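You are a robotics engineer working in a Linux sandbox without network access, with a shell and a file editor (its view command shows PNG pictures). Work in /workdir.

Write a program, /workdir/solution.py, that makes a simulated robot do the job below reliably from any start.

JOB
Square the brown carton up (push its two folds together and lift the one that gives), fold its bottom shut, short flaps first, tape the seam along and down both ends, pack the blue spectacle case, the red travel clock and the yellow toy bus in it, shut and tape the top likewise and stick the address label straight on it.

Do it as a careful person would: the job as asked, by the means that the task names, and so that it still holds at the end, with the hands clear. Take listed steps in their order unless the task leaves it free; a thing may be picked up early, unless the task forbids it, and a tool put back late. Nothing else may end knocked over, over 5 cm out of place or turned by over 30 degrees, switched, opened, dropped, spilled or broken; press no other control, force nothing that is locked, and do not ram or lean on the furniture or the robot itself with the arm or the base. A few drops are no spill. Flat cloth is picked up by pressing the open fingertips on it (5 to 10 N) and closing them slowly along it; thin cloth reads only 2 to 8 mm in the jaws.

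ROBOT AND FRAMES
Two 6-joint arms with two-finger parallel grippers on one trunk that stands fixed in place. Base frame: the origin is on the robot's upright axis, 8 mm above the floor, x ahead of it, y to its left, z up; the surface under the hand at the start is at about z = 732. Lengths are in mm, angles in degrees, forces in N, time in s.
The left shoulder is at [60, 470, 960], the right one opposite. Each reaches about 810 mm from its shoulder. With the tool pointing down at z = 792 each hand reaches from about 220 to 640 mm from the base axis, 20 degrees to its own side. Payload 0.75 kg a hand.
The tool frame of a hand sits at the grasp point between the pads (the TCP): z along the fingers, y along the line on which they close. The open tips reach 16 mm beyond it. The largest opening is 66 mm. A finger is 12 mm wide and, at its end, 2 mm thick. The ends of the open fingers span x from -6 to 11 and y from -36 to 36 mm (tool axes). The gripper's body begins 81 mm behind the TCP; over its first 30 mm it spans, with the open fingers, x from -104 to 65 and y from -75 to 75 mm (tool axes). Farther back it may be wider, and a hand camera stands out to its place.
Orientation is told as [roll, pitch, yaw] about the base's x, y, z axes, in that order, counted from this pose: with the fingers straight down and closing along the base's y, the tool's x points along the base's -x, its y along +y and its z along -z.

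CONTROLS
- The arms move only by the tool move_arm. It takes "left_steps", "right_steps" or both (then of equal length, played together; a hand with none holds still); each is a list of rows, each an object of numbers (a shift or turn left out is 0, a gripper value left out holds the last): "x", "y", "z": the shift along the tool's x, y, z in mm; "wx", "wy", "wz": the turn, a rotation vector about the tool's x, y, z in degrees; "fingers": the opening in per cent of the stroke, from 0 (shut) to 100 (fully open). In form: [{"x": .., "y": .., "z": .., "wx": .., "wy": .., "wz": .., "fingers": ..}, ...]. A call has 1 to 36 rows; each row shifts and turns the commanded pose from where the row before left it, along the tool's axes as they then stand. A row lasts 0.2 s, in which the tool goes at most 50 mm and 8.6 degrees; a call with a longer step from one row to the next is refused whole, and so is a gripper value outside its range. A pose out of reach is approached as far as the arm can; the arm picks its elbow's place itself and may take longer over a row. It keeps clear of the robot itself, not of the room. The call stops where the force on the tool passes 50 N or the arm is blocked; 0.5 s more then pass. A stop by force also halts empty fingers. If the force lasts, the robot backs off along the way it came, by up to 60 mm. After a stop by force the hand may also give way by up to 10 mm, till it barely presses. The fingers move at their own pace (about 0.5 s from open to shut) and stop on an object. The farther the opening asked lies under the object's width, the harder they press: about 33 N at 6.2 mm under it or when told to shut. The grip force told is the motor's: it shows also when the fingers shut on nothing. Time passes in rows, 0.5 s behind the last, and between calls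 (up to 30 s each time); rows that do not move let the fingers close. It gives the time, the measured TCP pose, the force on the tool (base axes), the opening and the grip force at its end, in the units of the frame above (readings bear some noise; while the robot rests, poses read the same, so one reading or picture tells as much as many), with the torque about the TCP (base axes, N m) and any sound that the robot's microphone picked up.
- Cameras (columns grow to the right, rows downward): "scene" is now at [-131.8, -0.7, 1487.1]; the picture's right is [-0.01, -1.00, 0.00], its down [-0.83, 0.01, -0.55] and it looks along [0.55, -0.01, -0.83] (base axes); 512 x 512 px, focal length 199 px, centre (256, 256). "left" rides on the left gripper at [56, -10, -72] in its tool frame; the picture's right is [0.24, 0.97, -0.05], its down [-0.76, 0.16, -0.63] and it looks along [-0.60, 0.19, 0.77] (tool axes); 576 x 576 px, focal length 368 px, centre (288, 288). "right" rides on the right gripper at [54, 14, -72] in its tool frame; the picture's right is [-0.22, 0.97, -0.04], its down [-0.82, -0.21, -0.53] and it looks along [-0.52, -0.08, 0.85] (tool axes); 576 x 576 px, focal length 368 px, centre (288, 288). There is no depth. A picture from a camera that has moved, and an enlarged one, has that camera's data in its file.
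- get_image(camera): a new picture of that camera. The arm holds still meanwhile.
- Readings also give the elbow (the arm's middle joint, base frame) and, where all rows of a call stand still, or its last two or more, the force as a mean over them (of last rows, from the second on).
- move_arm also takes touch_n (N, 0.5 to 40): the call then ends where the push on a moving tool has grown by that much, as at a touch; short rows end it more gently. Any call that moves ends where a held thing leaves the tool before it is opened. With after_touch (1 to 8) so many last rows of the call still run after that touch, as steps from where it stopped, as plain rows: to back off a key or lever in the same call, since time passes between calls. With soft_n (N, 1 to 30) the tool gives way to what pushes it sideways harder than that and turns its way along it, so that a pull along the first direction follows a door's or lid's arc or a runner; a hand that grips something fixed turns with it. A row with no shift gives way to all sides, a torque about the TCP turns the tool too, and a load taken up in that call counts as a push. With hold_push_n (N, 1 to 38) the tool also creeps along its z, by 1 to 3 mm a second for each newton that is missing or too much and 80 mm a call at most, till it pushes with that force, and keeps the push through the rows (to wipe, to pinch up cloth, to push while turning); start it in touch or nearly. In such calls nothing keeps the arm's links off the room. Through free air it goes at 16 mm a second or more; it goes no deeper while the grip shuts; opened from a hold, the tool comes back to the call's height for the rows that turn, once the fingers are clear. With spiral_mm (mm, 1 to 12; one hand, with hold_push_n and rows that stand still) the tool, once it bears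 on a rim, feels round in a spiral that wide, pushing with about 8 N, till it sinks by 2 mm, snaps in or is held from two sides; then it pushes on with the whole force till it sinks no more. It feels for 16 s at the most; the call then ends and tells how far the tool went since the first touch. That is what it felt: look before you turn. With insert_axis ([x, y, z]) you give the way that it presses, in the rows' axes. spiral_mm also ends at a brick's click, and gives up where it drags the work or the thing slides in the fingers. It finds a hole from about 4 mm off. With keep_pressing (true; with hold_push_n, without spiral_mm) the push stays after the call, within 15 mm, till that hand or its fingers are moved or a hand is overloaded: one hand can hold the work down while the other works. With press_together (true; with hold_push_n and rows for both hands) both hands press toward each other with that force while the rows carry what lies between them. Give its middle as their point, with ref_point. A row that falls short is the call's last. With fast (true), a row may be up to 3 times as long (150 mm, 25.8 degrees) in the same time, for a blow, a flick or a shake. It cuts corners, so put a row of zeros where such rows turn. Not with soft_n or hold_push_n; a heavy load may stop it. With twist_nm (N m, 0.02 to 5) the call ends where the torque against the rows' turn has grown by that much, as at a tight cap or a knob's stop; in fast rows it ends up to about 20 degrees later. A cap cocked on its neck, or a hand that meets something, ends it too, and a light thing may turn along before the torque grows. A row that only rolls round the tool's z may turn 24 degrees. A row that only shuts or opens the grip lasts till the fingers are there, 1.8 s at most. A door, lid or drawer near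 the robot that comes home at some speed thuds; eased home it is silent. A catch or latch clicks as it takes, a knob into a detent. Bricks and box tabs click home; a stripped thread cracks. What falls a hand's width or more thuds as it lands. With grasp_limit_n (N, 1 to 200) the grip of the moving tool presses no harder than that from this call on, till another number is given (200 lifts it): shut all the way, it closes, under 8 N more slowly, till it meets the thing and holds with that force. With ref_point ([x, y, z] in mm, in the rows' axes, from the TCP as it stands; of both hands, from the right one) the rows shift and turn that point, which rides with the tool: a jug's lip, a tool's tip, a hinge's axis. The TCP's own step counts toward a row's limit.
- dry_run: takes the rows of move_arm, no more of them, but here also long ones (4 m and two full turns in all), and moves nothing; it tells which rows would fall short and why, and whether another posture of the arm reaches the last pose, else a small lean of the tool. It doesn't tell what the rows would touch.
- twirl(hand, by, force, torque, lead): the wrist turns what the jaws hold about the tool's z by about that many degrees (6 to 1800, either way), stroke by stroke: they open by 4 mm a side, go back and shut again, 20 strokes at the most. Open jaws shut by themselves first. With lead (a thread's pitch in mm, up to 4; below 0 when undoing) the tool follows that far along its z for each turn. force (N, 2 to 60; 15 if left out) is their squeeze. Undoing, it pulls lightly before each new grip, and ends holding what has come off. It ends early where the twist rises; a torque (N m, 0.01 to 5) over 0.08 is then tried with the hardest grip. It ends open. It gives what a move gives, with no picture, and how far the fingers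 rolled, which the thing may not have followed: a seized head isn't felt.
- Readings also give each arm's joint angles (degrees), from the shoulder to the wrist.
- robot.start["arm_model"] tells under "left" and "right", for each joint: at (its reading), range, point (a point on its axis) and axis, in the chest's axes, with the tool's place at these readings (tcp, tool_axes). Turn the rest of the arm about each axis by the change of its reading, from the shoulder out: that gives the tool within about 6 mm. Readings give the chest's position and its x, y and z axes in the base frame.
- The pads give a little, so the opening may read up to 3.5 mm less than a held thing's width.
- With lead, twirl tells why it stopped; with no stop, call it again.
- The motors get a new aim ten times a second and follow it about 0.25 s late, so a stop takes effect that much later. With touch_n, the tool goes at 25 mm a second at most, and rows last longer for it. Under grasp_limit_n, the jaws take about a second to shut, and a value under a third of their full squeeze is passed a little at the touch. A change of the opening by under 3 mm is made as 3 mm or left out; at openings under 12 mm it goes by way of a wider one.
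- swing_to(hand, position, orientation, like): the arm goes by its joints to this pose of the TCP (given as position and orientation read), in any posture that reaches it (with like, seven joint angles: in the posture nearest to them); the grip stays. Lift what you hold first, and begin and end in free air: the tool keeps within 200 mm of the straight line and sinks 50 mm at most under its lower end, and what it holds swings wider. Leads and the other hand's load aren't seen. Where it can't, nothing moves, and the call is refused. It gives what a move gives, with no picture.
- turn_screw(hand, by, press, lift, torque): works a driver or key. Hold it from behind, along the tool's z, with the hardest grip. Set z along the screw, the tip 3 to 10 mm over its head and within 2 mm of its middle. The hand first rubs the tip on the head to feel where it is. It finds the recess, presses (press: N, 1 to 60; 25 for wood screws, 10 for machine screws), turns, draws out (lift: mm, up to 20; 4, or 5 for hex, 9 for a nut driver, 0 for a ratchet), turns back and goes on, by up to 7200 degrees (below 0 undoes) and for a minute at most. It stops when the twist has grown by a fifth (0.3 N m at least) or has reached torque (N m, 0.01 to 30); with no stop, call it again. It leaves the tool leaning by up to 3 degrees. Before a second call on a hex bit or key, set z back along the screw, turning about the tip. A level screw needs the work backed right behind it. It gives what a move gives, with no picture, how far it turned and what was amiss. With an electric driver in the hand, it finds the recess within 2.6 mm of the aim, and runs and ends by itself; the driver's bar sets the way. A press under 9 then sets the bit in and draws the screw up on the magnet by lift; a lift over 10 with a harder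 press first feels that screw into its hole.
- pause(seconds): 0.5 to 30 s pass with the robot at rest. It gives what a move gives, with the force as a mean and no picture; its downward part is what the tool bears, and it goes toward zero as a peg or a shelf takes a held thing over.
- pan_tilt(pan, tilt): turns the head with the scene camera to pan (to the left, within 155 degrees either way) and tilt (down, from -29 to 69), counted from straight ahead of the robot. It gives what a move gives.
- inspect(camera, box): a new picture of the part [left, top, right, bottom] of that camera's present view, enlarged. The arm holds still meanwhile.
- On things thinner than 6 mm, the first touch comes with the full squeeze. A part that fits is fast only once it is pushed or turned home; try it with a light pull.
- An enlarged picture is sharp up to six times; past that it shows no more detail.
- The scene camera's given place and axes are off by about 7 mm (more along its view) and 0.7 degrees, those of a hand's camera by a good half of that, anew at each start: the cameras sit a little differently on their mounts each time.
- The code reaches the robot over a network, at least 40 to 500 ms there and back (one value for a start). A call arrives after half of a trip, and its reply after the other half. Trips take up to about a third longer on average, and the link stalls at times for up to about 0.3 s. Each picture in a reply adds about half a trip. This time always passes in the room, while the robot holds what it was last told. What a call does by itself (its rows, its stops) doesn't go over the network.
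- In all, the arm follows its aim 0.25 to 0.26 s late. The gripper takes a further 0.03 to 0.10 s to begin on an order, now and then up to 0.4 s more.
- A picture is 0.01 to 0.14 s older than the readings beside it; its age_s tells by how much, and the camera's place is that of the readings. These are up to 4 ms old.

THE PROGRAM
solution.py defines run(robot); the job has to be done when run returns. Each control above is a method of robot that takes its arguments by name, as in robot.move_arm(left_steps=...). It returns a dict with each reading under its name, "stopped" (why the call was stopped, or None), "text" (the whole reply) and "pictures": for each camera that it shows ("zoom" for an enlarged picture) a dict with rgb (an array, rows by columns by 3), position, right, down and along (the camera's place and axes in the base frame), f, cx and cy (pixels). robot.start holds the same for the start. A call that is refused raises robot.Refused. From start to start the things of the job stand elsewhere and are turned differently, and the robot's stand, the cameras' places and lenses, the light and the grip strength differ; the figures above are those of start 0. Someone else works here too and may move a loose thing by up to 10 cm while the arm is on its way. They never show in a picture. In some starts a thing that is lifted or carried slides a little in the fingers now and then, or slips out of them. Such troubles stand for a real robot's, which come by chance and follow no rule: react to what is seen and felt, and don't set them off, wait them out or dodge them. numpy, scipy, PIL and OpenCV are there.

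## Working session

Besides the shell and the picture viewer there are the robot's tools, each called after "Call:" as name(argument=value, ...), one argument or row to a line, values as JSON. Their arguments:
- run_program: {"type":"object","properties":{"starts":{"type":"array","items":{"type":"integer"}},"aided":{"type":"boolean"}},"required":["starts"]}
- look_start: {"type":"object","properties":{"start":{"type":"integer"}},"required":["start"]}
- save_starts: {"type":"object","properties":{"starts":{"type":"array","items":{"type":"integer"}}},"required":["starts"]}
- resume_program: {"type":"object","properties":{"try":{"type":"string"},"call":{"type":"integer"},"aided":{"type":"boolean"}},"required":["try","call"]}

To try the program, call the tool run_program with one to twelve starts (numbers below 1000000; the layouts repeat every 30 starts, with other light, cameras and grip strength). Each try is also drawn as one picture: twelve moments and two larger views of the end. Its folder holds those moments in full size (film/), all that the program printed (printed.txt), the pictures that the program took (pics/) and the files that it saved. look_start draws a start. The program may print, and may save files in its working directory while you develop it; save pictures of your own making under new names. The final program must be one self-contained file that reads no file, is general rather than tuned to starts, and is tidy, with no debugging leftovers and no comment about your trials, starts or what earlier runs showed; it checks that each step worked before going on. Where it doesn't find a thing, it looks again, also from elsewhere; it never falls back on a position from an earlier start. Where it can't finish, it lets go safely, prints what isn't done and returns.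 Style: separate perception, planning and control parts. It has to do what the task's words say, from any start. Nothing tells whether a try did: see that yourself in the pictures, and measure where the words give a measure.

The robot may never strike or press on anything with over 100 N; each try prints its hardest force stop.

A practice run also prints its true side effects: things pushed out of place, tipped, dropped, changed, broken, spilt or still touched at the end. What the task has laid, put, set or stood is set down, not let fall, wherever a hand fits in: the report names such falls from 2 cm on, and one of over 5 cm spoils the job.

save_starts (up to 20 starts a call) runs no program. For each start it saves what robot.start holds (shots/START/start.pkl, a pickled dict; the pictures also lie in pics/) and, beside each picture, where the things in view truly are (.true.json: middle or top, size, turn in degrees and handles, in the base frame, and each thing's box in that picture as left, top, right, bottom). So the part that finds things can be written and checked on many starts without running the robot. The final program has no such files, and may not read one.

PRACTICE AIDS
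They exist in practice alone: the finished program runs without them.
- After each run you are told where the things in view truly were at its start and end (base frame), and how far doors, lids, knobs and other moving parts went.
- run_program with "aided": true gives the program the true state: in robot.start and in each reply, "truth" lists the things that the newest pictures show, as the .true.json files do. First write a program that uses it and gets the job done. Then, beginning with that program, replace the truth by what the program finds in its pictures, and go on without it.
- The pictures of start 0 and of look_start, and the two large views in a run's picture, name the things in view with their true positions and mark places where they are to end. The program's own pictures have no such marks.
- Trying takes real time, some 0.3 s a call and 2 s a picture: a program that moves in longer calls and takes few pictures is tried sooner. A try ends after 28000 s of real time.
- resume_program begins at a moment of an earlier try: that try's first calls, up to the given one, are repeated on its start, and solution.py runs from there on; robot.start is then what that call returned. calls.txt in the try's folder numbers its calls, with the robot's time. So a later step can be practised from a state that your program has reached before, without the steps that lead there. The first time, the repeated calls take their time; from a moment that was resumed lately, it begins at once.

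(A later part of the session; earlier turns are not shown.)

```bash
cd /workdir
cat src/o_gun.py; cat src/l_plan_gun.py
```

```text
# ======================================================================================
# The job
# ======================================================================================

class GunHandling(Worker):
    """Taking the tape gun in the right hand, and putting it back."""

    gun_home, gun_is_out = None, False      # where the gun belongs, and whether it has been taken from there
    gun_taken = gun_seat = None             # the tool's pose in the gun's frame: as taken, and as last seen or felt

    def gun_is_home(self):
        gun, home = self.scene.things[GUN], self.gun_home
        return home and norm(gun.middle - home.middle) < 28 and gun.pose.gap(home.pose)[1] < 16

    def take_gun(self, grasp):
        gun = self.scene.things[GUN]
        self.straddle('right', GUN, gun_way(gun, grasp)[0], gun.kind.handle_width + 28)
        self.grasp('right', GUN, gun_load(grasp), gun.kind.handle_width)
        if not (self.gun_is_out or self.gun_is_home()):
            self.gun_home = gun
        self.gun_is_out, self.gun_taken, self.gun_seat = True, grasp, grasp
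        self.shift({'right': 50 * UP}, step=20)
        self.check_hold('right')

    def lay_gun(self, goal):
        tool, *away = gun_way(goal, self.gun_taken)
        self.travel('right', tool.shifted(50 * UP))
        self.set_down('right', tool, 11)
        self.release('right', min(self.arms['right'].width + 32, WIDEST))
        self.scene.things[GUN] = goal
        self.rig.move(step=15, right=away)

    def move_gun(self, plan):
        """Lay the gun elsewhere by a plan. If there is none, slide it to where it can be grasped."""
        if plan:
            grasp, goal = plan.option
            self.take_gun(grasp)
            return self.lay_gun(goal)
        pull = plan_gun_pull(self.scene, self.scene.things[GUN])
        if not pull:
            raise Trouble('the tape gun is out of reach')
        moved, way = pull.option
        self.drag({'right': way}, 11)
        self.scene.things[GUN] = moved

    def find_gun(self):
        """Find the gun. If it has fallen on another side than its plate, turn it back by one side."""
        self.park('left')
        scene, gun = self.scene, self.find(GUN)
        if gun.kind is GUN:
            return gun
        way = plan_toppling(scene, gun).option
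        if way:
            self.travel('right', way[0], 0)
            self.rig.move(step=8, touch_n=15, right=way)
            scene.things[GUN] = toppled(gun)
        else:
            kind = GUN_TIPPED if gun.kind is GUN_ON_FACE else gun.kind
            self.move_gun(plan_gun_rest(scene, carrying_grasps(scene, gun), kind,
                                        lambda moved: plan_toppling(scene, moved).slack))
        raise Mishap('the tape gun had to be turned over')

    @persistent
    def lay_gun_aside(self, spot):
        """Have the gun lie well away from a spot, till it is needed."""
        def slack(gun):
            return Blocks(gun.boxes()).gaps(spot[None]).min() / 50 - 2.8

        gun = self.find_gun()
        if not self.gun_is_out or slack(gun) < -0.4:
            self.move_gun(plan_gun_rest(self.scene, carrying_grasps(self.scene, gun), GUN, slack))
            self.find_gun()

    @persistent
    def wield_gun(self):
        """Hold the gun upright beside the carton and see how it sits in the jaws."""
        arm, scene = self.arms['right'], self.scene
        if 'right' not in self.held:
            gun = self.find_gun()
            plan = plan_gun_grasp(scene, gun)
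            if not plan:
                grasps = carrying_grasps(scene, gun)
                self.move_gun(plan_gun_rest(scene, grasps, GUN, lambda moved: gun_slack(scene, moved, gun_grasp()))
                              or plan_gun_rest(scene, grasps))
                raise Mishap('the tape gun had to be laid ready')
            self.take_gun(plan.option)
            self.pass_halt()
        self.travel('right', BESIDE_RIGHT_END.goal(scene.carton, self.gun_seat).pose)
        gun = self.from_elsewhere(lambda: scene.look_at_gun(arm.pose @ gun_grasp().inverse()))
        if gun:
            self.gun_seat = gun.inverse() @ arm.pose
            arm.load = gun_load(self.gun_seat)
        if not gun or taping_slack(scene.carton, scene.boxes(), self.gun_seat) <= 0:
            self.put_gun_down()
            raise Mishap('the tape gun has turned in the jaws')

    def pass_halt(self):
        halt = plan_gun_halt(self.scene, self.gun_seat)
        if halt:
            self.travel('right', halt.option)

    def put_gun_down(self):
        if 'right' in self.held:
            grasps = [self.gun_taken]
            plan = plan_gun_move(self.scene, grasps, self.gun_home) or plan_gun_rest(self.scene, grasps)
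            if not plan:
                raise Trouble('there is no place for the tape gun')
            self.pass_halt()
            self.lay_gun(plan.option[1])

    @persistent
    def put_gun_back(self):
        self.put_gun_down()
        scene, gun = self.scene, self.find_gun()
        if not self.gun_is_home():
            grasps, homing = (carrying_grasps(scene, each) for each in (gun, self.gun_home))
            self.move_gun(plan_gun_move(scene, grasps, self.gun_home)
                          or plan_gun_rest(scene, grasps, GUN, lambda moved: plan_gun_move(scene, homing, moved).slack)
                          or plan_gun_rest(scene, grasps))
            raise Mishap('the tape gun was not at its place')
        self.gun_is_out = False


# ======================================================================================
# Planning: picking the tape gun up and laying it down
# ======================================================================================

def gun_way(gun, grasp):
    """The right hand's poses at a resting gun: on the handle, off it, and above it."""
    tool = gun.pose @ gun.kind.rest @ grasp
    off = tool @ upright(0, 0, -55 * (gun.kind is GUN_TIPPED), 0)
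    return [tool, off, off.shifted(70 * UP)]


def gun_slack(scene, gun, grasp):
    """How well the right hand can pick the gun up where it rests, or lay it down there."""
    room = Room('right', scene.boxes(but=[GUN]) + [scene.carton.box, scene.top()], 54)
    return 1.5 * room.slack(gun_way(gun, grasp)[::2])


def plan_gun_grasp(scene, gun):
    """A grasp with which the gun can be picked up and led along the seam; a little askew where the wrist needs it."""
    def slacks(grasp):
        yield gun_slack(scene, gun, grasp)
        yield 2 * taping_slack(scene.carton, scene.boxes(but=[GUN]), grasp)

    return best_of((Pose(GUN_GRIP, rot_z(turn) @ rot_x(cant) @ gun_grasp(lean).R)
                    for lean, turn, cant in around(GUN_LEANS, either_way(12, 4), either_way(8, 8))), least(slacks))


def carrying_grasps(scene, gun):
    """All grasps with which the gun can be picked up where it rests, the best first."""
    grasps, roll = [], Blocks(gun.boxes()[:2])
    for lean, back, spin, turn in around((20, 10, 30, 0, -20, 45, -40), (0, 30), (180, 0), either_way(8, 8)):
        rest = gun.kind.rest
        grasp = rest.inverse() @ Pose(rest.at(GUN_GRIP - back * EX), rot_z(turn) @ tool_axes(0, lean, spin))
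        if roll.gaps(gun_way(gun, grasp)[0].at(hand_points(54))).min() > 2 and gun_slack(scene, gun, grasp) > 0:
            grasps.append(grasp)
    return sorted(grasps, key=lambda grasp: gun_slack(scene, gun, grasp) < 0.5)


def plan_gun_move(scene, grasps, goal):
    """The one of some grasps with which the gun can be laid down as a goal has it, and that goal."""
    return best_of(((grasp, goal) for grasp in grasps), lambda move: gun_slack(scene, goal, move[0]))


def plan_gun_rest(scene, grasps, kind=GUN, further=lambda gun: 1.0):
    """The same for a free place in the open, where the gun rests on some side and has slack for what is to follow."""
    blocks = Blocks(scene.boxes(but=[GUN]) + [scene.carton.box])
    points = Thing(kind, upright(0, 0, 0, 0), np.ones(3), 0).outline()

    def slacks(gun):
        yield scene.edge_distance(gun.pose.at(points)).min() / 30
        yield blocks.gaps(gun.pose.at(points)).min() / 25 - 0.6
        yield plan_gun_move(scene, grasps, gun).slack
        yield further(gun)

    places = (upright(400 + x, y - 560, scene.table, 40 + yaw) @ upright(-GUN_GRIP[0], 0, 0, 0)
              for x, y, yaw in around(either_way(120, 40), either_way(150, 50), either_way(180, 20)))
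    rest = best_of((Thing(kind, place, np.ones(3), 0) for place in places), least(slacks))
    return rest and plan_gun_move(scene, grasps, rest.option)


def toppled(gun):
    """Where a gun that stands on edge comes to lie when it is pushed over onto its plate."""
    rest, half_width = gun.kind.rest, 42 if gun.kind is GUN_ON_ROLLER else 82
    return Thing(GUN, gun.pose @ upright(0, -half_width * np.sign(rest.R[1, 2]), 0, 0), np.ones(3), 0)


def plan_toppling(scene, gun):
    """The right hand's poses for that push, high on the roll."""
    if gun.kind is GUN_ON_FACE or least(functools.partial(resting_slacks, scene, gap=10))(toppled(gun)) <= 0:
        return Choice(None, 0.0)
    hub, push = (gun.pose @ gun.kind.rest @ upright(*HUB, 0)).shifted(30 * UP), unit(toppled(gun).pose.p - gun.pose.p)
    return plan_drag('right', hub.shifted(-28 * push), hub.shifted(65 * push), scene.boxes(but=[GUN]) + [scene.carton.box])


def plan_gun_pull(scene, gun):
    """Where the gun, lying flat beyond the right hand's grasp, is to be slid by its roll."""
    return plan_pull(scene, gun, 'right', lambda moved: len(carrying_grasps(scene, moved)) / 6)
```

```bash
cd /workdir && awk '/== shut_bottom/{f=1} f' runs/078_start0/log.txt | cut -c1-170 | head -90; tail -9 tmp/simall.txt
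```

```text
== shut_bottom done #113 t=313
#114 t=313 view look<look_for  [328.0, -148.0, 853.0] -44.0 90
fits [np.float64(1.15), np.float64(0.93), np.float64(0.99), None]
found tape gun ([412, -508, 759], 9, np.float64(1.15))
#116 t=327 view is_gone<straddle fbf=46 ftf=2 [328.0, -148.0, 853.0] -44.0 90
there 0.43 1215
#117 straddle R [379,-534,747] sf[1,0,2] F[-1,0,1] w54
#118 grasp R [379,-534,747] sf[1,1,2] F[0,1,-1] w22
#119 take_gun R [383,-536,799] sf[-4,3,0] F[2,-1,-6] w22
#123 t=348 view look_at_gun<<lambda> bbf=46 bw=93 fbf=46 ftf=2 lbf=88 rbf=89 [328.0, -148.0, 853.0] -44.0 90
gun [6.0, -0.8, 5.6, -0.4, 14.7, -1.5] 0.88
#125 t=356 view look_at_carton<_look2 bbf=46 bw=93 fbf=46 ftf=2 lbf=88 lw=87 rbf=89 [328.0, -148.0, 853.0] -44.0 90
  carton q=0.21 len=2711 [331, -146, 852] yaw -42.9 corner 86.5 [87, 89, 49, 93]
#127 hold_down L [347,-65,909] sf[2,-1,-4] F[-1,-3,14] w64
#128 draw_tape R [522,-204,1020] sf[0,0,-1] F[3,2,-4] w22
#129 !! move_arm  ['heard: rip']
#129 press_roller R [518,-198,1034] sf[-2,-1,2] F[4,-4,-6] w22
sunk -1.3 [-1, 1, 0]
#130 !! move_arm  ['heard: rip']
#130 press_roller R [518,-198,1064] sf[-1,-1,1] F[4,-4,-7] w22
sunk 0.2 [-1, 1, 0]
#131 !! move_arm  ['heard: rip, rip']
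#131 press_roller R [465,-151,1091] sf[-3,4,4] F[2,0,5] w22
sunk -0.3 [-1, 1, 0]
#132 !! move_arm  ['heard: rip, rip']
#132 press_roller R [429,-117,1092] sf[-3,3,4] F[2,0,5] w22
sunk -0.0 [-1, 1, -1]
#133 draw_tape L [349,-67,936] sf[0,1,-1] F[0,0,-1] w66
#135 hold_down L [395,-45,906] sf[7,-2,0] F[2,2,17] w0
#136 !! move_arm  ['heard: rip, rip, rip']
#136 press_roller R [360,-55,1093] sf[-3,4,4] F[0,-3,3] w22
sunk 0.1 [-1, 1, -1]
#137 !! move_arm  ['heard: rip, rip, rip']
#137 press_roller R [289,13,1082] sf[-4,4,4] F[0,-4,3] w22
sunk 0.4 [-1, 0, 0]
#138 !! move_arm  ['heard: rip, rip']
#138 press_roller R [222,79,1001] sf[-6,2,0] F[-5,7,-2] w22
sunk 5.2 [-4, 4, -1]
#139 !! move_arm  ['heard: rip']
#139 press_roller R [226,74,1002] sf[-7,4,-1] F[-6,5,-2] w22
sunk 7.4 [-10, 9, -1]
#140 !! move_arm  ['heard: rip, rip']
#140 press_roller R [228,70,1001] sf[-3,2,-1] F[-8,7,-2] w23
sunk 3.1 [-12, 11, -1]
#141 press_roller R [228,70,976] sf[-1,0,0] F[-6,6,-2] w23
sunk -0.2 [-12, 11, -1]
#142 press_roller R [229,69,975] sf[-2,1,0] F[-8,7,-3] w23
sunk 1.3 [-13, 12, -1]
#143 !! move_arm  ['heard: snap']
#143 cut_tape R [256,41,1012] sf[5,-3,-11] F[-6,9,0] w23
#144 draw_tape R [551,-229,1098] sf[-4,2,-1] F[-4,-2,-6] w23
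#145 draw_tape L [399,-48,936] sf[3,2,0] F[0,1,-1] w0
#146 !! move_arm stopped in row 22 (right hand): the held thing left the tool; the commanded pose is now the measured one ['heard: thud']
#147 release R [536,-413,991] sf[0,0,-1] F[0,0,-1] w0
#148 release R [536,-413,993] sf[0,0,-3] F[0,-1,0] w66
PRINT Once more, since the right hand has missed or lost what it was to hold.
#153 t=439 view look<look_for  [333.0, -151.0, 853.0] -39.0 90
fits [None, None, None, None]
found tape gun None
#154 t=439 view look<look_for  [333.0, -151.0, 853.0] -39.0 90
fits [None, None, np.float64(0.97), None]
found tape gun ([501, -484, 810], 138, np.float64(0.97))
#155 t=439 view look<look_for  [333.0, -151.0, 853.0] -39.0 90
fits [None, None, None, None]
found tape gun None
#157 t=450 view is_gone<straddle fbf=90 [333.0, -151.0, 853.0] -39.0 90
there 0.02 458
PRINT Once more, since the tape gun is not where it was.
#160 t=461 view look<look_for  [333.0, -151.0, 853.0] -39.0 90
fits [None, None, None, None]
found tape gun None
#161 t=461 view look<look_for  [333.0, -151.0, 853.0] -39.0 90
fits [None, None, np.float64(0.98), None]
found tape gun ([492, -498, 810], 138, np.float64(0.98))
#162 t=461 view look<look_for  [333.0, -151.0, 853.0] -39.0 90
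fits [None, None, None, None]
found tape gun None
#164 t=472 view is_gone<straddle fbf=90 [333.0, -151.0, 853.0] -39.0 90
there 0.11 457
PRINT Once more, since the tape gun is not where it was.
#167 t=483 view look<look_for  [333.0, -151.0, 853.0] -39.0 90
fits [None, None, np.float64(0.91), None]
found tape gun ([487, -505, 810], 132, np.float64(0.91))
#169 find_gun R [486,-443,838] sf[0,-1,1] F[-1,-1,-1] w0
PRINT Once more, since the tape gun had to be turned over.
#171 t=498 view look<look_for  [333.0, -151.0, 853.0] -39.0 90
fits [None, None, np.float64(0.92), None]
found tape gun ([482, -515, 810], 134, np.float64(0.92))
#172 t=498 view look<look_for  [333.0, -151.0, 853.0] -39.0 90
fits [None, None, np.float64(0.97), None]
15 26s sim960 [335, -150, -44]   
16 10s sim974 [395, -90, -44]   
17 9s sim912 [395, -130, -44]   
18 37s sim1045 [415, -230, -44]   
19 9s sim881 [395, -90, -44]   
20 16s sim867 [425, -90, -44]   
21 18s sim966 [350, -110, -49]   
22 9s sim920 [395, -90, -44]   
23 8s sim877 [395, -90, -44]   
```

```bash
cd /workdir && ls runs/078_start0/p15[3-7]*.png runs/078_start0/p16[7-9]*.png runs/078_start0/p17[12]*.png; python3 dev/mont.py 3 420 runs/078_start0/p114*.png runs/078_start0/p15[3-5]*.png runs/078_start0/p167*.png runs/078_start0/p172*.png; cat src/e_things.py; sed -n 1,140p src/g_scene.py
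```

```text
runs/078_start0/p153_look.png
runs/078_start0/p154_look.png
runs/078_start0/p155_look.png
runs/078_start0/p157_is_gone.png
runs/078_start0/p167_look.png
runs/078_start0/p171_look.png
runs/078_start0/p172_look.png
# ======================================================================================
# Perception: the rigid things on the table
# ======================================================================================

def rounded_block(low, high, radius):
    octant = np.array([unit(v) for v in itertools.product((0, 1), repeat=3) if any(v)])
    signs = box_corners((-1, -1, -1), (1, 1, 1))
    inner = box_corners(np.add(low, radius), np.subtract(high, radius))
    return (inner[:, None] + radius * signs[:, None] * octant).reshape(-1, 3)


def drum(x, y, radius, *heights):
    turn = np.arange(0, 360, 15)
    return np.vstack([np.column_stack([x + radius * cos(turn), y + radius * sin(turn), 0 * turn + z]) for z in heights])


class Kind:
    """What a thing looks like: convex solids in its own frame (origin on the table), and coloured spots."""

    def __init__(self, name, solids, spots, yaws, least, varies=False):
        self.name, self.solids, self.yaws, self.least, self.varies = name, solids, yaws, least, varies
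        self.spots = {colour: np.array(points, float) for colour, points in spots.items()}
        self.low, self.high = np.vstack(solids).min(0) * (1, 1, 0), np.vstack(solids).max(0)
        self.spacing = float(np.clip(norm(self.high - self.low) / 22, 5, 30))
        self.parts = [np.vstack(solids)]


CASE = Kind('spectacle case', [rounded_block((-76, -27.4, 0), (76, 27.4, 36), 14)],
            {'glossy_blue': grid((-55, -20, 20, 55), (-14, 14), (34,))}, np.arange(-90, 90, 10), 0.75, varies=True)
CLOCK = Kind('travel clock', [drum(0, 0, 23.5, 26), rounded_block((-27.3, -27.3, 0), (27.3, 27.3, 26), 5)],
             {'pale': drum(0, 0, 14, 26)[::4], 'red': grid((-23, 23), (-23, 23), (24,))},
             np.arange(-45, 45, 15), 0.7, varies=True)
BUS = Kind('toy bus', [drum(x, 9, 9, 17, 21) @ rot_x(90).T for x in (-30, 30)]
           + [rounded_block((-50, -18.5, 6), (50, 18.5, 40), 4)],
           {'dark': grid((-33, -27, 27, 33), (-20,), (9,)), 'warm': grid((-35, 0, 35), (-9, 9), (40,))},
           np.arange(-180, 180, 10), 0.8, varies=True)
LABEL_LENGTH, LABEL_WIDTH, FEEDER_HEIGHT = 114.0, 76.0, 75.0
LABEL = Kind('address label', [grid((-57, 57), (-38, 38), (FEEDER_HEIGHT,))],
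             {'pale': grid((-50, -10, 15, 50), (-32, 32), (FEEDER_HEIGHT,)),
              'dark': grid((0, 40, 66), (-47, 47), (FEEDER_HEIGHT,))}, np.arange(-80, 81, 8), 0.9)
LEAFLET = Kind('leaflet', [np.array([(x, y, z) for x, z in ((0, 3), (150, 264)) for y in (-210, 210)], float)],
               {'pale': [(150 * t, y, 264 * t) for t in (0.1, 0.35, 0.6) for y in (-190, 0, 190)]},
               np.arange(-40, 41, 4), 0.7)
TABLE = Kind('table', [grid((-350, 350), (-636, 636), (0,))], {}, np.arange(-24, 25, 1), 0.04)
ROLLER, ROLLER_RADIUS = vec(292, -27, 31), 13.0
HUB, GUN_GRIP = vec(184, 29, 55), vec(105, 0, 29)


class Gun(Kind):
    """The tape gun as it rests on one of its sides. In its own frame x runs from the handle to the roller."""

    def __init__(self, slope, roll):
        faces = [drum(*HUB[:2], 37.5, 55), drum(*HUB[:2], 53.5, 55), drum(*ROLLER[:2], 12.5, 55)]
        ribbon = np.array([(x, y, z) for x, y in ((231, 55), (281, -33)) for z in (8, 55)], float)
        body = [drum(*HUB[:2], 53.2, 6, 55), drum(*ROLLER[:2], 12.2, 8, 55), rounded_block((0, -13, 11), (127, 13, 47), 6)]
        crossed = [np.clip(body[0], HUB - reach, HUB + reach) for reach in ((54, 36, 55), (36, 54, 55))]
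        parts, axes = [*crossed, *body[1:], box_corners((120, -20, 0), (280, 10, 58))], rot_y(-slope) @ rot_x(roll)
        self.rest = Pose(-(np.vstack(parts) @ axes[2]).min() * UP, axes)
        red, solids = grid((20, 60, 100), (0,), (32,)), body
        if not roll:
            red, solids = np.vstack([red, drum(*HUB[:2], 25, 55)[::5]]), [*faces, body[0], ribbon, *body[1:]]
        super().__init__('tape gun', list(map(self.rest.at, solids)), {'red': self.rest.at(red)},
                         np.arange(-180, 180, 6), 0.9)
        self.parts = list(map(self.rest.at, parts))
        self.handle_width = np.abs(axes[1]) @ (0, 26, 36)


GUNS = GUN, GUN_ON_FACE, GUN_ON_ROLL, GUN_ON_ROLLER = Gun(0, 0), Gun(0, 180), Gun(22, -90), Gun(5, 90)
GUN_TIPPED = Gun(8, -102)       # from its face so far that it comes to rest on its roll


class Thing(namedtuple('Thing', 'kind pose stretch score')):
    """A thing as found: where it lies, and how much longer, wider and higher it is than its kind."""

    @property
    def key(self):
        """Its kind, whichever side it rests on."""
        return GUN if isinstance(self.kind, Gun) else self.kind

    def solids(self):
        return [self.pose.at(solid * self.stretch) for solid in self.kind.solids]

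    def lines(self, picture):
        return silhouettes(picture, self.solids(), self.kind.spacing)

    @property
    def size(self):
        return (self.kind.high - self.kind.low) * self.stretch

    @property
    def box(self):
        return Box(self.pose, self.kind.low * self.stretch, self.kind.high * self.stretch)

    def boxes(self):
        """Blocks that stand on the table and hold its parts."""
        parts = [part * self.stretch for part in self.kind.parts]
        return [Box(self.pose, part.min(0) * (1, 1, 0), part.max(0)) for part in parts]

    def outline(self):
        return np.vstack([edge_points(box.corners()) for box in self.boxes()])

    @property
    def middle(self):
        return self.box.corners().mean(0)

    def turns(self):
        """An item in each of the frames in which it has the same shape."""
        return [self._replace(pose=self.pose @ upright(0, 0, 0, turn))
                for turn in range(0, 360, 90 if self.kind is CLOCK else 180)]


class Finder:
    """Looks for things in one picture."""

    def __init__(self, picture, near):
        self.picture, self.near = picture, near
        self.edges, self.colours = Edges(picture, near), Colours(picture, near)

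    def ignore(self, solids):
        self.edges.ignore(self.picture.cover(solids, 2))

    def tint(self, thing, shifts=np.zeros((1, 3))):
        shares = []
        for colour, spots in thing.kind.spots.items():
            pixels = self.picture.project(thing.pose.at(spots * thing.stretch) + shifts[:, None])
            seen = sample(self.edges.unseen, pixels) < 0.5
            values = sample(getattr(self.colours, colour), pixels) * seen
            shares.append(values.sum(-1) / np.maximum(seen.sum(-1), 0.6 * len(spots)))
        return np.prod(shares, 0) ** (1 / len(shares)) if shares else np.zeros(len(shifts))

    def score(self, thing, level):
        return float(self.edges.mean(thing.lines(self.picture), level) + 0.7 * self.tint(thing)[0])

    def candidates(self, kind, places, count):
        """The likeliest (x, y, yaw) for a thing whose middle lies at one of some places."""
        found = []
        for yaw in kind.yaws:
            origin = places.mean(0) - rot_z(yaw) @ ((kind.low + kind.high) / 2 * (1, 1, 0))
            thing, shifts = Thing(kind, upright(*origin, yaw), np.ones(3), 0), places - places.mean(0)
            tint = self.tint(thing, shifts)
            shifts, tint = shifts[tint >= 0.6 * tint.max()], tint[tint >= 0.6 * tint.max()]
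            scores = self.edges.mean(thing.lines(self.picture), 0, shifts) + 0.7 * tint
            found += [(scores[k], *(origin + shifts[k])[:2], yaw) for k in np.argsort(-scores)[:6]]
        return distinct(found, 15, count)

    def find(self, kind, places, count=3):
        """The best match for a kind of thing about some places on a level, or None."""
        def build(v, score=0.0):
            return Thing(kind, upright(v[0], v[1], places[0, 2], v[2]), vec(v[3], v[3], v[4]), score)

        def judge(v, level):
            return self.score(build(v), level) - 3 * ((v[3] - 1) ** 2 + (v[4] - 1) ** 2)

        turn = 0.5 * (kind.yaws[1] - kind.yaws[0])
        strides = (4, 4, turn, 0.05 * kind.varies, 0.08 * kind.varies)
        fits = [climb(judge, (*start, 1, 1), strides) for start in self.candidates(kind, places, count)]
        values, score = max(fits, key=lambda fit: fit[1])
        return build(values, score) if score >= kind.least else None


def area(middle, reach_x, reach_y, step):
    return grid(steps(reach_x, step), steps(reach_y, step), (0,)) + middle


# ======================================================================================
# Perception: the whole scene
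# ======================================================================================

ITEMS = (CASE, BUS, CLOCK)
# The parts of the tape's way: their x and their z in the carton's rim frame.
SEAM, LEFT_END, RIGHT_END = (steps(96, 6), [BOARD]), ([-END], range(-50, -3)), ([END], range(-46, -3))


def tape_contrast(picture, carton, xs, zs):
    """How far the tape's yellow stands out from the board at each point of a part of its way."""
    pixels = picture.project(carton.rim.at(grid(xs, zs, (-46, -10, 10, 46))[:, (0, 2, 1)]))
    across = sample(Colours(picture, carton.middle).yellowness, pixels).reshape(-1, 4)
    return across[:, 1:3].max(1) - across[:, ::3].min(1)


def shows_tape(picture, carton, part):
    contrast = tape_contrast(picture, carton, *part)
    log('tape', f0(100 * np.percentile(contrast, (0, 50, 100))))
    return contrast.min() > max(0.15, 0.45 * np.median(contrast))


class Scene:
    """Where everything was last seen. `view(point, reach)` takes a picture."""

    def __init__(self, calibration, view):
        self.calibration, self.view = calibration, view
        self.things, self.carton = {}, None
        self.taken = set()

    @property
    def table(self):
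        return self.calibration.table

    @property
    def feeder(self):
        return Box(self.things[LABEL].pose, vec(-36, -60, 0), vec(86, 60, FEEDER_HEIGHT))

    @property
    def overhang(self):
        """The label's free end, and the room that it may droop into."""
        return Box(self.things[LABEL].pose, vec(-58, -38, 48), vec(0, 38, FEEDER_HEIGHT))

    def solids(self, kind):
        return self.things[kind].solids() + ([self.feeder.corners()] if kind is LABEL else [])

    def edge_distance(self, points):
        """How far inside the table's edges each point lies."""
        return (TABLE.high - np.abs(self.things[TABLE].pose.local(points)))[..., :2].min(-1)

    def places(self, middle, reach, step):
        places = area(vec(*middle[:2], self.table), reach, reach, step)
        return places[self.edge_distance(places) > 10]

    def fixtures(self):
        """Boxes round all that has to stay where it is, but for the gun."""
        leaflet = self.things[LEAFLET].pose
        board = Box(leaflet @ Pose(np.zeros(3), rot_y(30)), vec(-3, -213, -80), vec(150, 213, 304))
        return [board, self.feeder, self.overhang, ROBOT_PLATE, *ARM_BASES]

    def boxes(self, but=()):
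        loose = self.lying(kind for kind in (GUN, *ITEMS) if kind not in but)
        return self.fixtures() + [box for thing in loose for box in thing.boxes()]

    def imagined(self, carton=None, without=None):
        """The scene with the carton elsewhere, or without an item."""
        scene = copy.copy(self)
        scene.carton, scene.taken = carton or self.carton, self.taken | {without}
        return scene

    def lying(self, kinds):
        """Those of some things that are known to lie on the table."""
        return [self.things[kind] for kind in kinds if kind in self.things and kind not in self.taken]

    def top(self, lowered=0.0):
        return Box(upright(0, 0, self.table - lowered, 0), vec(-2e3, -2e3, -500), vec(2e3, 2e3, 0))

    def survey(self):
        """Find what is on the table; gives the name of the first thing that is missing, but for the items."""
        def find(finder, kind, places):
            thing = self._masked(finder, kind).find(kind, places)
            self.things.update({kind: thing} if thing else {})
            return thing

        self.things, self.carton, ahead = {}, None, vec(480, -170, self.table)
        whole = Finder(self.view(ahead, 860), ahead)
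        whole.edges.ignore(grown(whole.picture.hidden, 8))
        for kind, offset, reach in ((LEAFLET, (160, -130, 0), (200, 380)), (TABLE, (80, -10, 0), (170, 320))):
            if not find(whole, kind, area(ahead + offset, *reach, 8)):
                return kind.name
        left, right = (Finder(self.view(point, reach), point) for point, reach in
                       zip(self.things[TABLE].pose.at([(-130, 330, 0), (-130, -200, 0)]), (400, 460)))
        for finder, kind in ((left, LABEL), (left, CASE), (left, CLOCK), (left, BUS), (right, GUN)):
            if not find(finder, kind, self.places(finder.near, 440, 6)) and kind not in ITEMS:
                return kind.name
        edges = self._masked(right, Carton).edges
        edges.ignore_grain()
        self.carton = match_carton(edges, Carton.flat(upright(*right.near + (-30, 250, 0), -90)), 280, 60, 0, 0)
        return None if edges.quality(self.carton.lines(edges.picture))[0] > 0.17 else 'carton'

    def _masked(self, finder, sought):
        """A finder that is blind to the things other than the one sought."""
        others = set(self.things) - self.taken - {TABLE, sought}
        finder.ignore([solid for other in others for solid in self.solids(other)])
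        finder.ignore(self.carton.solids() if self.carton else [])
        return finder

    def is_gone(self, kind):
        """Whether a thing's outline is missing where the hand leaves it in view."""
        thing = self.things[kind]
        finder = self._masked(Finder(self.view(thing.middle, 130 + 0.4 * thing.size[0]), thing.middle), kind)
        quality, length = finder.edges.quality(thing.lines(finder.picture))
        log('there', round(quality, 2), round(length))
        return length > 40 and quality < 0.18

    def find_in(self, picture, kind, near, reach):
        """Find a thing in a picture, within some mm of a point."""
        finder, places = self._masked(Finder(picture, near), kind), self.places(near, reach, 5)
        found = [finder.find(each, places) for each in (GUNS if kind is GUN else [kind])]
        log('fits', [each and round(each.score, 2) for each in found])
        thing = max(filter(None, found), key=lambda each: each.score, default=None)
        if thing:
            old, alike = self.things.get(kind, thing), {CLOCK: 90, CASE: 180, BUS: 180}.get(kind, 360)
            yaw = old.pose.yaw + wrap(thing.pose.yaw - old.pose.yaw, alike)
            self.things[kind] = thing = thing._replace(pose=upright(*thing.pose.p, yaw))
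        log('found', kind.name, thing and (f0(thing.middle), round(thing.pose.yaw), round(thing.score, 2)))
        return thing

    def suppose_under(self, kind, point):
        """Take a thing to have fallen from a point."""
        if kind in self.things:
            thing = self.things[kind]
            self.things[kind] = thing._replace(pose=thing.pose.shifted((point - thing.middle) * (1, 1, 0)))

    def look_for(self, kind):
        """Find a thing again: near where it was, else farther off and then in a closer picture."""
        def look(reach):
            old = self.things[kind]
            return self.find_in(self.view(old.middle, reach + 0.4 * old.size[0]), kind, old.middle, reach)
```

View /workdir/tmp/m.png

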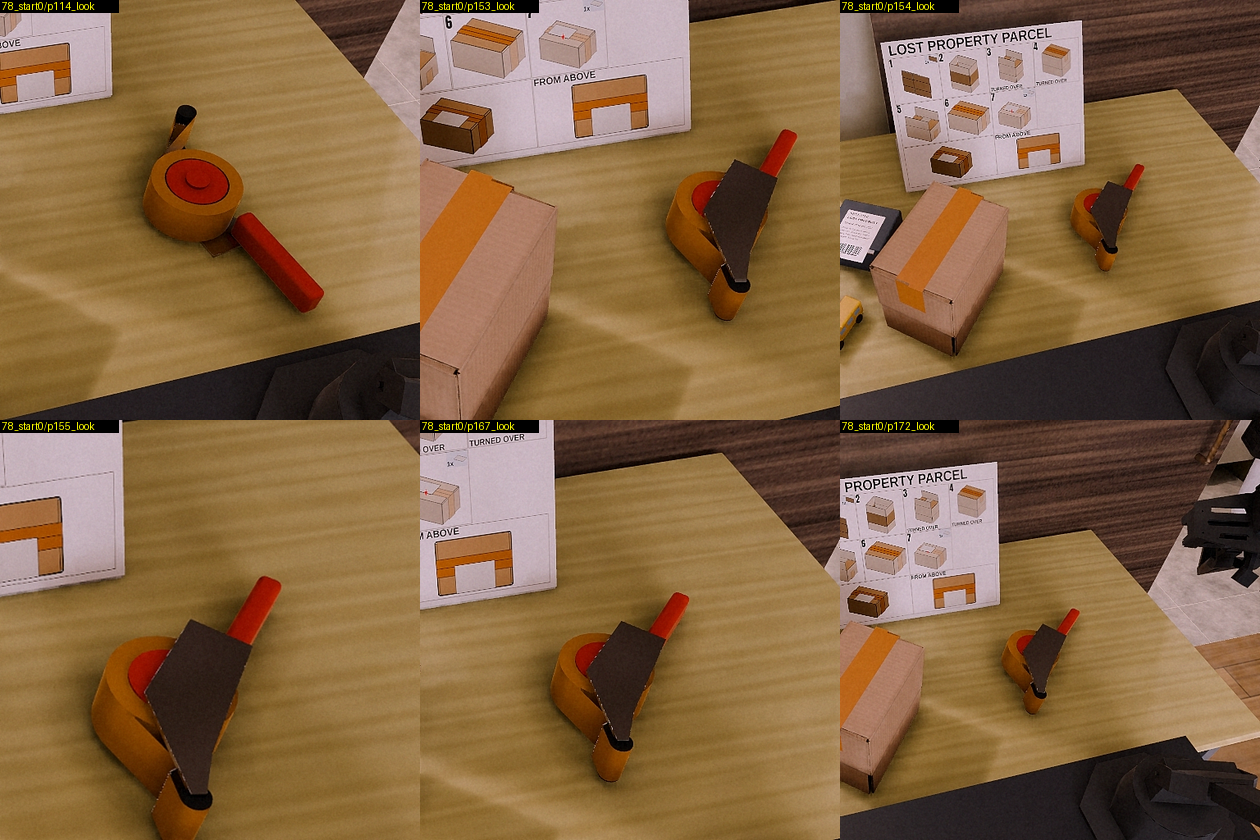

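```bash
cd /workdir && sed -n 140,215p src/g_scene.py; cat dev/lib.py; grep -n "class Colours" -A32 src/c_picture.py src/d_match.py | cut -d- -f3- | head -60; cat dev/gunfind.py
```

```text
        was, found = self.things[kind], look(130)
        if found and norm(found.middle - was.middle) < 90:
            return found
        return (look(320) or found) and (look(60) or self.things[kind])

    def look_at_gun(self, guess):
        """The pose of the gun in the hand, where it can turn about the jaws and slide between them."""
        def build(v):
            turned = guess @ Pose(GUN_GRIP + v[:3], from_rotvec(v[3:])) @ upright(*-GUN_GRIP, 0)
            return Thing(GUN, turned, np.ones(3), 0)

        def judge(v, level):
            return finder.score(build(v), level) - ((v / (90, 20, 60, 20, 400, 60)) ** 2).sum()

        middle = guess.at((200, 0, 30))
        finder = Finder(self.view(middle, 230), middle)
        starts = [(judge(v, 0), *v) for v in grid(steps(10, 10), [0], steps(6, 6), [0], steps(48, 3), steps(6, 6))]
        values, score = max((climb(judge, start, (4, 3, 4, 3, 3, 2)) for start in distinct(starts, 3, 8)),
                            key=lambda fit: fit[1])
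        log('gun', f1(values), round(score, 2))
        return build(values).pose if score > 0.7 else None

    def _paper(self, picture, near):
        """The mask of what shows of the leaflet, whose drawings of cartons are not to be taken for the real one."""
        scale, leaflet = picture.scale(near), picture.cover(self.things[LEAFLET].solids())
        return grown(grown(leaflet & (Colours(picture, near).pale > 0.7), 40 * scale), -46 * scale)

    def look_at_carton(self, guess, shear=10, bend=0, shapes=()):
        """Find the carton near a guess, else farther from it; of several possible shapes, the one that fits best.

        A shut carton shows few edges. They will do if it is just where it is expected, or if its tape shows."""
        for reach, turn in ((119, 32), (252, 64)):
            picture = self.view(guess.middle, 160 + reach)
            edges = Edges(picture, guess.middle)
            edges.ignore(self._paper(picture, guess.middle))
            edges.ignore_grain()
            shape = max((match_carton(edges, each, reach, turn, shear, 0) for each in shapes), default=guess,
                        key=lambda fit: edges.total(fit.lines(picture).counted_once(picture), 1))
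            carton = match_carton(edges, shape, reach, turn, shear, 0 if shape.shut else bend)
            quality, length = edges.quality(carton.lines(picture))
            expected = np.all(np.less(carton.base.gap(guess.base), (12, 6)))
            possible = Blocks(self.fixtures()).gaps(carton.outline()).min() > -20
            known = carton.shut and (expected or np.median(tape_contrast(picture, carton, *SEAM)) > 0.15)
            if possible and quality > (0.05 if known else 0.17) and length > 450:
                self.carton = carton
                return carton
        return None

    def seam_is_taped(self):
        """Whether there is tape along the seam and down the left end."""
        picture = self.view(self.carton.middle, 180)
        return all(shows_tape(picture, self.carton, part) for part in (SEAM, LEFT_END))

    def is_packed(self, kind):
        """Whether an item's colour shows inside the open carton."""
        picture = self.view(self.carton.middle, 180)
        colours = Colours(picture, self.carton.middle)
        pixels = picture.project(self.carton.base.at(grid(steps(100, 3), steps(66, 3), (50,))))
        yellowness = sample(colours.yellowness, pixels)
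        shown = {CASE: sample(colours.blue, pixels) > 0.3, CLOCK: sample(colours.red, pixels) > 0.9,
                 BUS: yellowness > np.median(yellowness) + 0.45}
        log('packed', [int(v.sum()) for v in shown.values()])
        return shown[kind].sum() > 40

    def look_at_label(self, guess):
        """The label's pose on the carton's top, or None. It is told by the part that no fingers hold up."""
        flat_part = Kind(LABEL.name, [grid((-15, LABEL_LENGTH / 2), (-LABEL_WIDTH / 2, LABEL_WIDTH / 2), (0,))],
                         {'pale': grid((-5, 20, 50), (-32, 32), (0,))}, guess.yaw + steps(40, 8), 0.7)
        label = Finder(self.view(guess.p, 180), guess.p).find(flat_part, area(guess.at((21, 0, 0)), 45, 45, 5))
        log('label', label and (f1(guess.local(label.pose.p)), round(label.pose.yaw - guess.yaw, 1), round(label.score, 2)))
        return label and label.pose


"""exec the src modules into the importing namespace"""
import glob, sys, pickle, json, os
_src=''.join(open(f).read() for f in sorted(glob.glob('/workdir/src/[a-y]_*.py')))
open('/workdir/tmp/_all.py','w').write(_src)
exec(compile(_src,'/workdir/tmp/_all.py','exec'))
from PIL import Image
np.set_printoptions(precision=2,suppress=True,linewidth=200)
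def R_from_rpy(rpy): return Rotation.from_euler('xyz', rpy, degrees=True).as_matrix() @ TOOL_DOWN
def six(q7): return np.array(q7, float)[[0, 1, 3, 4, 5, 6]]
def f1(v): return np.round(np.asarray(v, float), 1).tolist()
def montage(ims,cols,path='/workdir/tmp/m.png'):
    h=max(i.shape[0] for i in ims); w=max(i.shape[1] for i in ims); rows=-(-len(ims)//cols)
    m=np.zeros((rows*h,cols*w,3),np.uint8)
    for k,i in enumerate(ims):
        if i.ndim==2: i=np.dstack([i]*3)
        m[k//cols*h:k//cols*h+i.shape[0],k%cols*w:k%cols*w+i.shape[1]]=i
    Image.fromarray(m).save(path)
def load_pic(path,errors=None):
    d=pickle.load(open(path[:-4]+'.pkl','rb')); p=Picture(np.array(Image.open(path[:-4]+'.png')),Pose(*d['cam']),d['f'],d['c'])
    if errors is not None: p=p.corrected(errors)
    p.hidden=np.zeros(p.rgb.shape[:2],bool) if d['hidden'] is None else np.unpackbits(d['hidden']).reshape(p.rgb.shape[:2])>0; p.d=d
    return p
def f0(v): return np.round(np.asarray(v, float)).astype(int).tolist()
def crop(p,c,half,n=400,im=None):
    u=p.project(c); h=half*p.scale(vec(*c)); M=np.array([[n/2/h,0,n/2-u[0]*n/2/h],[0,n/2/h,n/2-u[1]*n/2/h]]); return cv2.warpAffine(p.rgb if im is None else im,M,(n,n),flags=cv2.INTER_CUBIC)
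def layout(s):
    from maps import tr
    T=tr(s%30)
    for f in glob.glob(f'/workdir/runs/047_start{s%30}/p00[6-9]*.pkl'): T.update(pickle.load(open(f,'rb'))['truth'])
    return T
def errors47(s): return np.array(eval([l for l in open(f'/workdir/runs/047_start{s}/log.txt') if l.startswith('[')][-1]))
def draw(im,p,lines,col=(0,255,0),k=1):
    for a,b in zip(p.project(lines.points-lines.along*.3),p.project(lines.points+lines.along*.3)): cv2.line(im,tuple(np.round(((a+.5)*k-.5)*8).astype(int)),tuple(np.round(((b+.5)*k-.5)*8).astype(int)),col,1,cv2.LINE_AA,3)
src/d_match.py:157:class Colours:
    """Soft masks of some colours, judged against the surroundings of a point."""

    def __init__(self, picture, near):
        level = np.log(cv2.GaussianBlur(picture.rgb.astype(np.float32), (0, 0), 1.0) + 12)
        red, warm = level[..., 0] - level[..., 1], level[..., 0] - level[..., 2]
        bright = level.max(2)
        nearby = np.ones((int(44 * picture.scale(near)) | 1,) * 2, np.uint8)
        brightest = cv2.dilate(bright, nearby)
        table = picture.cover([area(near + (50, 0, 0), 150, 150, 150)]) & ~picture.hidden
        self.red = np.clip((red - np.median(red[table]) - 0.15) / 0.35, 0, 1)
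        self.yellowness = level[..., 1] - level[..., 2]
        self.blue = np.clip((-warm - 0.05) / 0.3, 0, 1)
        self.glossy_blue = cv2.dilate(self.blue, nearby) * np.clip((np.median(warm[table]) - warm) / 0.25, 0, 1)
        self.dark = np.clip((brightest - bright - 0.2) / 0.4, 0, 1)
        self.warm = np.clip(warm / 0.2, 0, 1) * (1 - self.dark)
        self.pale = np.clip(2 - 2.5 * np.abs(warm) / max(np.median(warm[table]), 0.5), 0, 1) * (1 - self.dark)


from cp import *
import time,re
lib.log=lambda *a:OUT.append(a[1:])
def one(a):
    global OUT; OUT=[]
    run,n=a; j=load_job(run,n-1); f=glob.glob(f'/workdir/runs/{run}/p{n:03d}_*.png')[0]; p=load_pic(f)
    old=j.scene.things[GUN]; reach=130 if p.scale(old.middle)>0.8 else 320
    t=time.time(); r=j.scene.find_in(p,GUN,old.middle,reach); t=time.time()-t
    im=p.rgb.copy(); im[p.hidden]=im[p.hidden]*0.6+(0,0,60)
    if r: draw(im,p,r.lines(p))
    T=p.d['truth'].get('red tape gun'); e=''
    if T and r: g=r.pose@r.kind.rest; e=f"err {f0(g.at((59,0,29))-T['handles'][0])} {f0(g.at((153,20,29))-T['centre'])} tilt {T['tilt']}"
    return f'{run} {n} r{reach} {OUT[-2][0]} {t:.1f}s {e}',im
import multiprocessing as mp
A=[]
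for g in sys.argv[1:]:
    if ':' in g: A.append((g.split(':')[0],int(g.split(':')[1]))); continue
    for d in sorted(glob.glob(f'/workdir/runs/{g}')):
        A+=[(os.path.basename(d),int(n)) for n in re.findall(r'#(\d+) t=\d+ view look_for.*\n(?:fits.*\n)?found tape gun',open(d+'/log.txt').read())]
ims=[]
for o,im in mp.Pool(2).imap(one,A): print(o); ims.append(im)
montage(ims[-3:],3)
```

```bash
cd /workdir/dev && cat cp.py && cat > t.py <<'E'
from cp import *
p=load_pic('/workdir/runs/078_start0/p155_look.png'); print(p.rgb.shape, p.d['truth'].get('red tape gun'), p.d['table'])
k=p.rgb.shape[0]/420; z=p.d['table']
def bp(u,v,h):
    d=p.camera.R@vec(*((vec(u,v-420)*k-p.centre)/p.focal),1); return p.camera.p+d*(z+h-p.camera.p[2])/d[2]
a,b=bp(270,578,47),bp(241,636,47); yaw=heading(b-a); print(a,b,yaw)
F=upright(*a[:2],z,yaw)
fi=Finder(p,a)
def build(v): return Thing(GUN_ON_FACE,upright(v[0],v[1],z,v[2]),np.ones(3),0)
v,s=climb(lambda v,l:fi.score(build(v),l),(*a[:2],yaw),(4,4,3)); print(v,s,fi.tint(build(v)))
G=build(v).pose@GUN_ON_FACE.rest
for u,vv in [(191,620),(252,645),(239,696),(215,745),(210,794),(199,792),(145,693)]: print(f0(G.local(bp(u,vv,58))))
im=cv2.resize(p.rgb,None,fx=2,fy=2); draw(im,p,build(v).lines(p),k=2); montage([im[300:,150:850]],1)
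E
OMP_NUM_THREADS=1 python3 t.py; sed -n 1,100p ../src/d_match.py
```

```text
import sys; sys.path.insert(0,'/workdir/dev')
import lib
from lib import *
class _U(pickle.Unpickler):
    def persistent_load(s,k): return None if k=='robot' else getattr(lib,k)
def load_job(run,name):
    n,d=_U(open(glob.glob(f'/workdir/runs/{run}/cp_{name}.pkl')[0],'rb')).load(); j=Job.__new__(Job); j.__dict__.update(d); return j
(512, 512, 3) {'name': 'red tape gun', 'centre': [503.0, -475.0, 759.0], 'size': [307.0, 125.0, 58.0], 'yaw': 135.0, 'tilt': 176, 'foot_top_z': [719.0, 799.0], 'handles': [[557.0, -553.0, 753.0]]} 731.253552645855
[ 584.17 -582.66  778.25] [ 523.16 -526.33  778.25] 137.28416803110503
[ 592.57 -584.66  137.28] 0.5865533339847548 [0.67]
[105, 37, 0]
[109, -17, 0]
[170, -25, 0]
[230, -25, 0]
[278, -37, 0]
[280, -29, 0]
[203, 42, 0]
# ======================================================================================
# Perception: matching drawn edges to a picture
# ======================================================================================

class Lines(namedtuple('Lines', 'points along')):
    """Short pieces of edges in space: their middles, and their directions times their lengths."""

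    @classmethod
    def between(cls, starts, ends, spacing):
        starts, spans = np.asarray(starts, float), np.asarray(ends, float) - starts
        counts = np.maximum(np.round(np.linalg.norm(spans, axis=1) / spacing), 1).astype(int)
        edge = np.repeat(np.arange(len(counts)), counts)
        index = np.arange(len(edge)) - np.repeat(np.cumsum(counts) - counts, counts)
        along = spans[edge] / counts[edge, None]
        return cls(starts[edge] + (index[:, None] + 0.5) * along, along)

    @classmethod
    def joined(cls, parts):
        return cls(*map(np.vstack, zip(*parts)))

    def where(self, keep):
        return Lines(self.points[keep], self.along[keep])

    def counted_once(self, picture, blur=3.0):
        """The pieces shortened where several of them fall on the same place of a picture."""
        scale = picture.scale(self.points.mean(0))
        middle, end = (picture.project(points) @ (1, 1j) / scale for points in (self.points, self.points + self.along))
        length = np.abs(end - middle) + 1e-6
        way = (end - middle + 1e-9) / length
        offset = (middle - middle[:, None]) * way.conj()[:, None]
        shared = np.clip((length + length[:, None]) / 2 - np.abs(offset.real), 0, np.minimum(length, length[:, None]))
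        apart = (offset.imag / blur) ** 2 + ((way * way.conj()[:, None]).imag / 0.25) ** 2
        count = (shared * np.exp(-np.minimum(apart / 2, 20))).sum(1) / length
        return Lines(self.points, self.along / np.maximum(count, 1)[:, None])


def silhouettes(picture, solids, spacing):
    """The outlines of convex solids, of which each hides those after it."""
    parts, nearer = [], []
    for corners in solids:
        pixels = picture.project(corners)
        order = cv2.convexHull(pixels.astype(np.float32), returnPoints=False).ravel()
        lines = Lines.between(corners[order], corners[np.roll(order, -1)], spacing)
        for ring in nearer:
            side, offset = np.roll(ring, -1, 0) - ring, picture.project(lines.points)[:, None] - ring
            cross = side[:, 0] * offset[..., 1] - side[:, 1] * offset[..., 0]
            lines = lines.where((cross > 0).any(1) & (cross < 0).any(1))
        parts.append(lines)
        nearer.append(pixels[order])
    return Lines.joined(parts)


class Edges:
    """How well a picture shows an edge, for each pixel and each of eight directions, at three blurs."""

    BLURS = (5.0, 2.2, 0.8)     # mm
    CHANCE = 0.2                # what plain surfaces score

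    def __init__(self, picture, near):
        self.picture, self.scale = picture, picture.scale(near)
        level = np.log(cv2.GaussianBlur(picture.rgb.astype(np.float32), (0, 0), 0.9) + 30)
        grey = level.mean(2, keepdims=True)
        level = grey + 1.6 * (level - grey)
        gx, gy = (cv2.Scharr(level, -1, *order) / 32 for order in ((1, 0), (0, 1)))
        xx, xy, yy = (gx * gx).mean(2), (gx * gy).mean(2), (gy * gy).mean(2)
        change = [np.sqrt(np.maximum(cos(a) ** 2 * xx + sin(2 * a) * xy + sin(a) ** 2 * yy, 0))
                  for a in np.arange(8) * 22.5]
        across = [np.maximum(change[(k + 4) % 8] - change[k], 0).astype(np.float32) for k in range(8)]
        self.strength = [value / (value + 0.03) for value in across]
        self.unseen = np.zeros(grey.shape[:2], bool)
        self.unseen[[0, -1]] = self.unseen[:, [0, -1]] = True
        self._maps, self._grainy = {}, False
        self.ignore(picture.hidden)

    def ignore(self, mask):
        self.unseen |= mask
        self._maps.clear()

    def ignore_grain(self):
        """Count edges only as far as they stand out from those around them that run the same way."""
        self._grainy = True
        self._maps.clear()

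    def _chance(self, value):
        if not self._grainy:
            return self.CHANCE
        total, seen = (cv2.GaussianBlur(np.float32(each * ~self.unseen), (0, 0), 25 * self.scale) for each in (value, 1))
        return np.maximum(total / np.maximum(seen, 0.05), self.CHANCE)

    def _map(self, level):
        if level not in self._maps:
            blur = max(self.BLURS[level] * self.scale, 0.5)
            disc = cv2.getStructuringElement(cv2.MORPH_ELLIPSE, (2 * int(0.8 * blur) + 1,) * 2)
            maps = []
            for value in self.strength:
                value = cv2.GaussianBlur(np.where(self.unseen, np.float32(0), value), (0, 0), min(blur, 1.0))
                value = cv2.GaussianBlur(cv2.dilate(value, disc), (0, 0), 0.7 * blur) if level < 2 else value
                maps.append(np.where(self.unseen, np.float32(0), value - self._chance(value)))
            self._maps[level] = np.vstack(maps)
        return self._maps[level]
```

View /workdir/tmp/m.png

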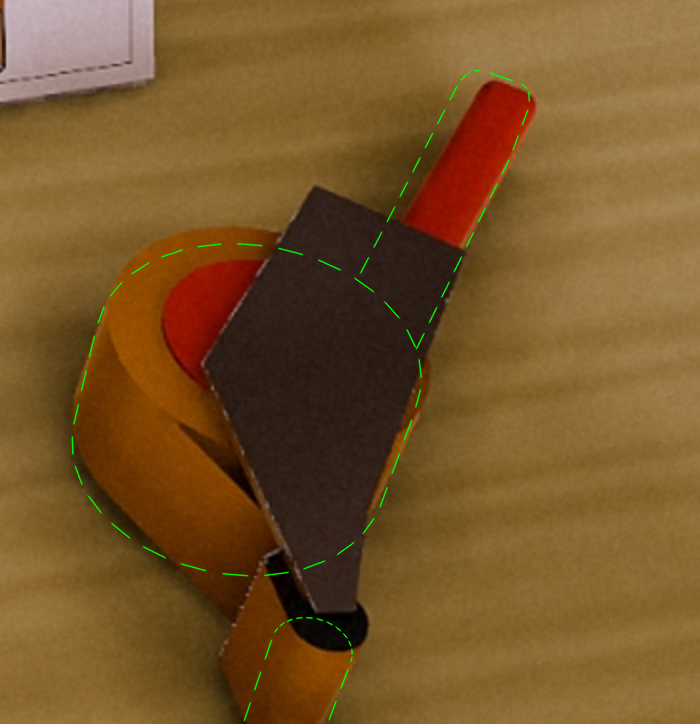

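```bash
cd /workdir/dev && cat > t.py <<'E'
from cp import *
p=load_pic('/workdir/runs/078_start0/p155_look.png'); z=p.d['table']
fi=Finder(p,vec(500,-480,z))
plate=[(315,186),(466,250),(421,378),(363,538),(354,611),(316,611),(203,366)]
def px(u,v): return (vec(u+150,v+300)+.5)/2-.5
m=np.zeros((512,512),np.uint8); cv2.fillPoly(m,[np.round([px(*q) for q in plate]).astype(np.int32)],1); fi.edges.ignore(grown(m>0,3))
S=[drum(*HUB[:2],37.5,6),drum(*HUB[:2],53.5,6),drum(*ROLLER[:2],12.5,8),drum(*HUB[:2], 53.2, 6, 55), drum(*ROLLER[:2], 12.2, 8, 55), rounded_block((0, -13, 11), (127, 13, 47), 6)]
def G(v): return upright(v[0],v[1],z,v[2])@GUN_ON_FACE.rest@Pose(HUB,from_rotvec((v[3],v[4],0)))@upright(*-HUB,0)
def L(v): return silhouettes(p,[G(v).at(s) for s in S],5)
best=max((climb(lambda v,l:fi.edges.mean(L(v),l),(592+a,-584+b,137+c,0,d),(4,4,3,2,2)) for a in (-8,0) for b in (-8,0) for c in (-3,0) for d in (-3,3)),key=lambda f:f[1]); v=best[0]; print(best)
g=G(v)
def bp(u,vv,h):
    d=g.R.T@p.camera.R@vec(*((px(u,vv)-p.centre)/p.focal),1); o=g.local(p.camera.p); return o+d*(h-o[2])/d[2]
print([f0(bp(*q,0)[:2]) for q in plate], [f0(bp(*q,8)[:2]) for q in [(177,422),(262,515),(264,558),(300,630)]])
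im=cv2.resize(p.rgb,None,fx=2,fy=2); draw(im,p,L(v),k=2); montage([im[300:,150:850]],1)
E
OMP_NUM_THREADS=1 python3 t.py; grep -l "turned over" ../runs/*/log.txt
```

```text
(array([ 598.6, -589.2,  137. ,   -2.9,    2.7]), np.float64(0.18398720940420035))
[[111, 40], [113, -15], [181, -21], [260, -27], [291, -34], [297, -24], [216, 43]] [[236, 42], [260, 5], [277, -2], [299, -22]]
../runs/078_start0/log.txt
```

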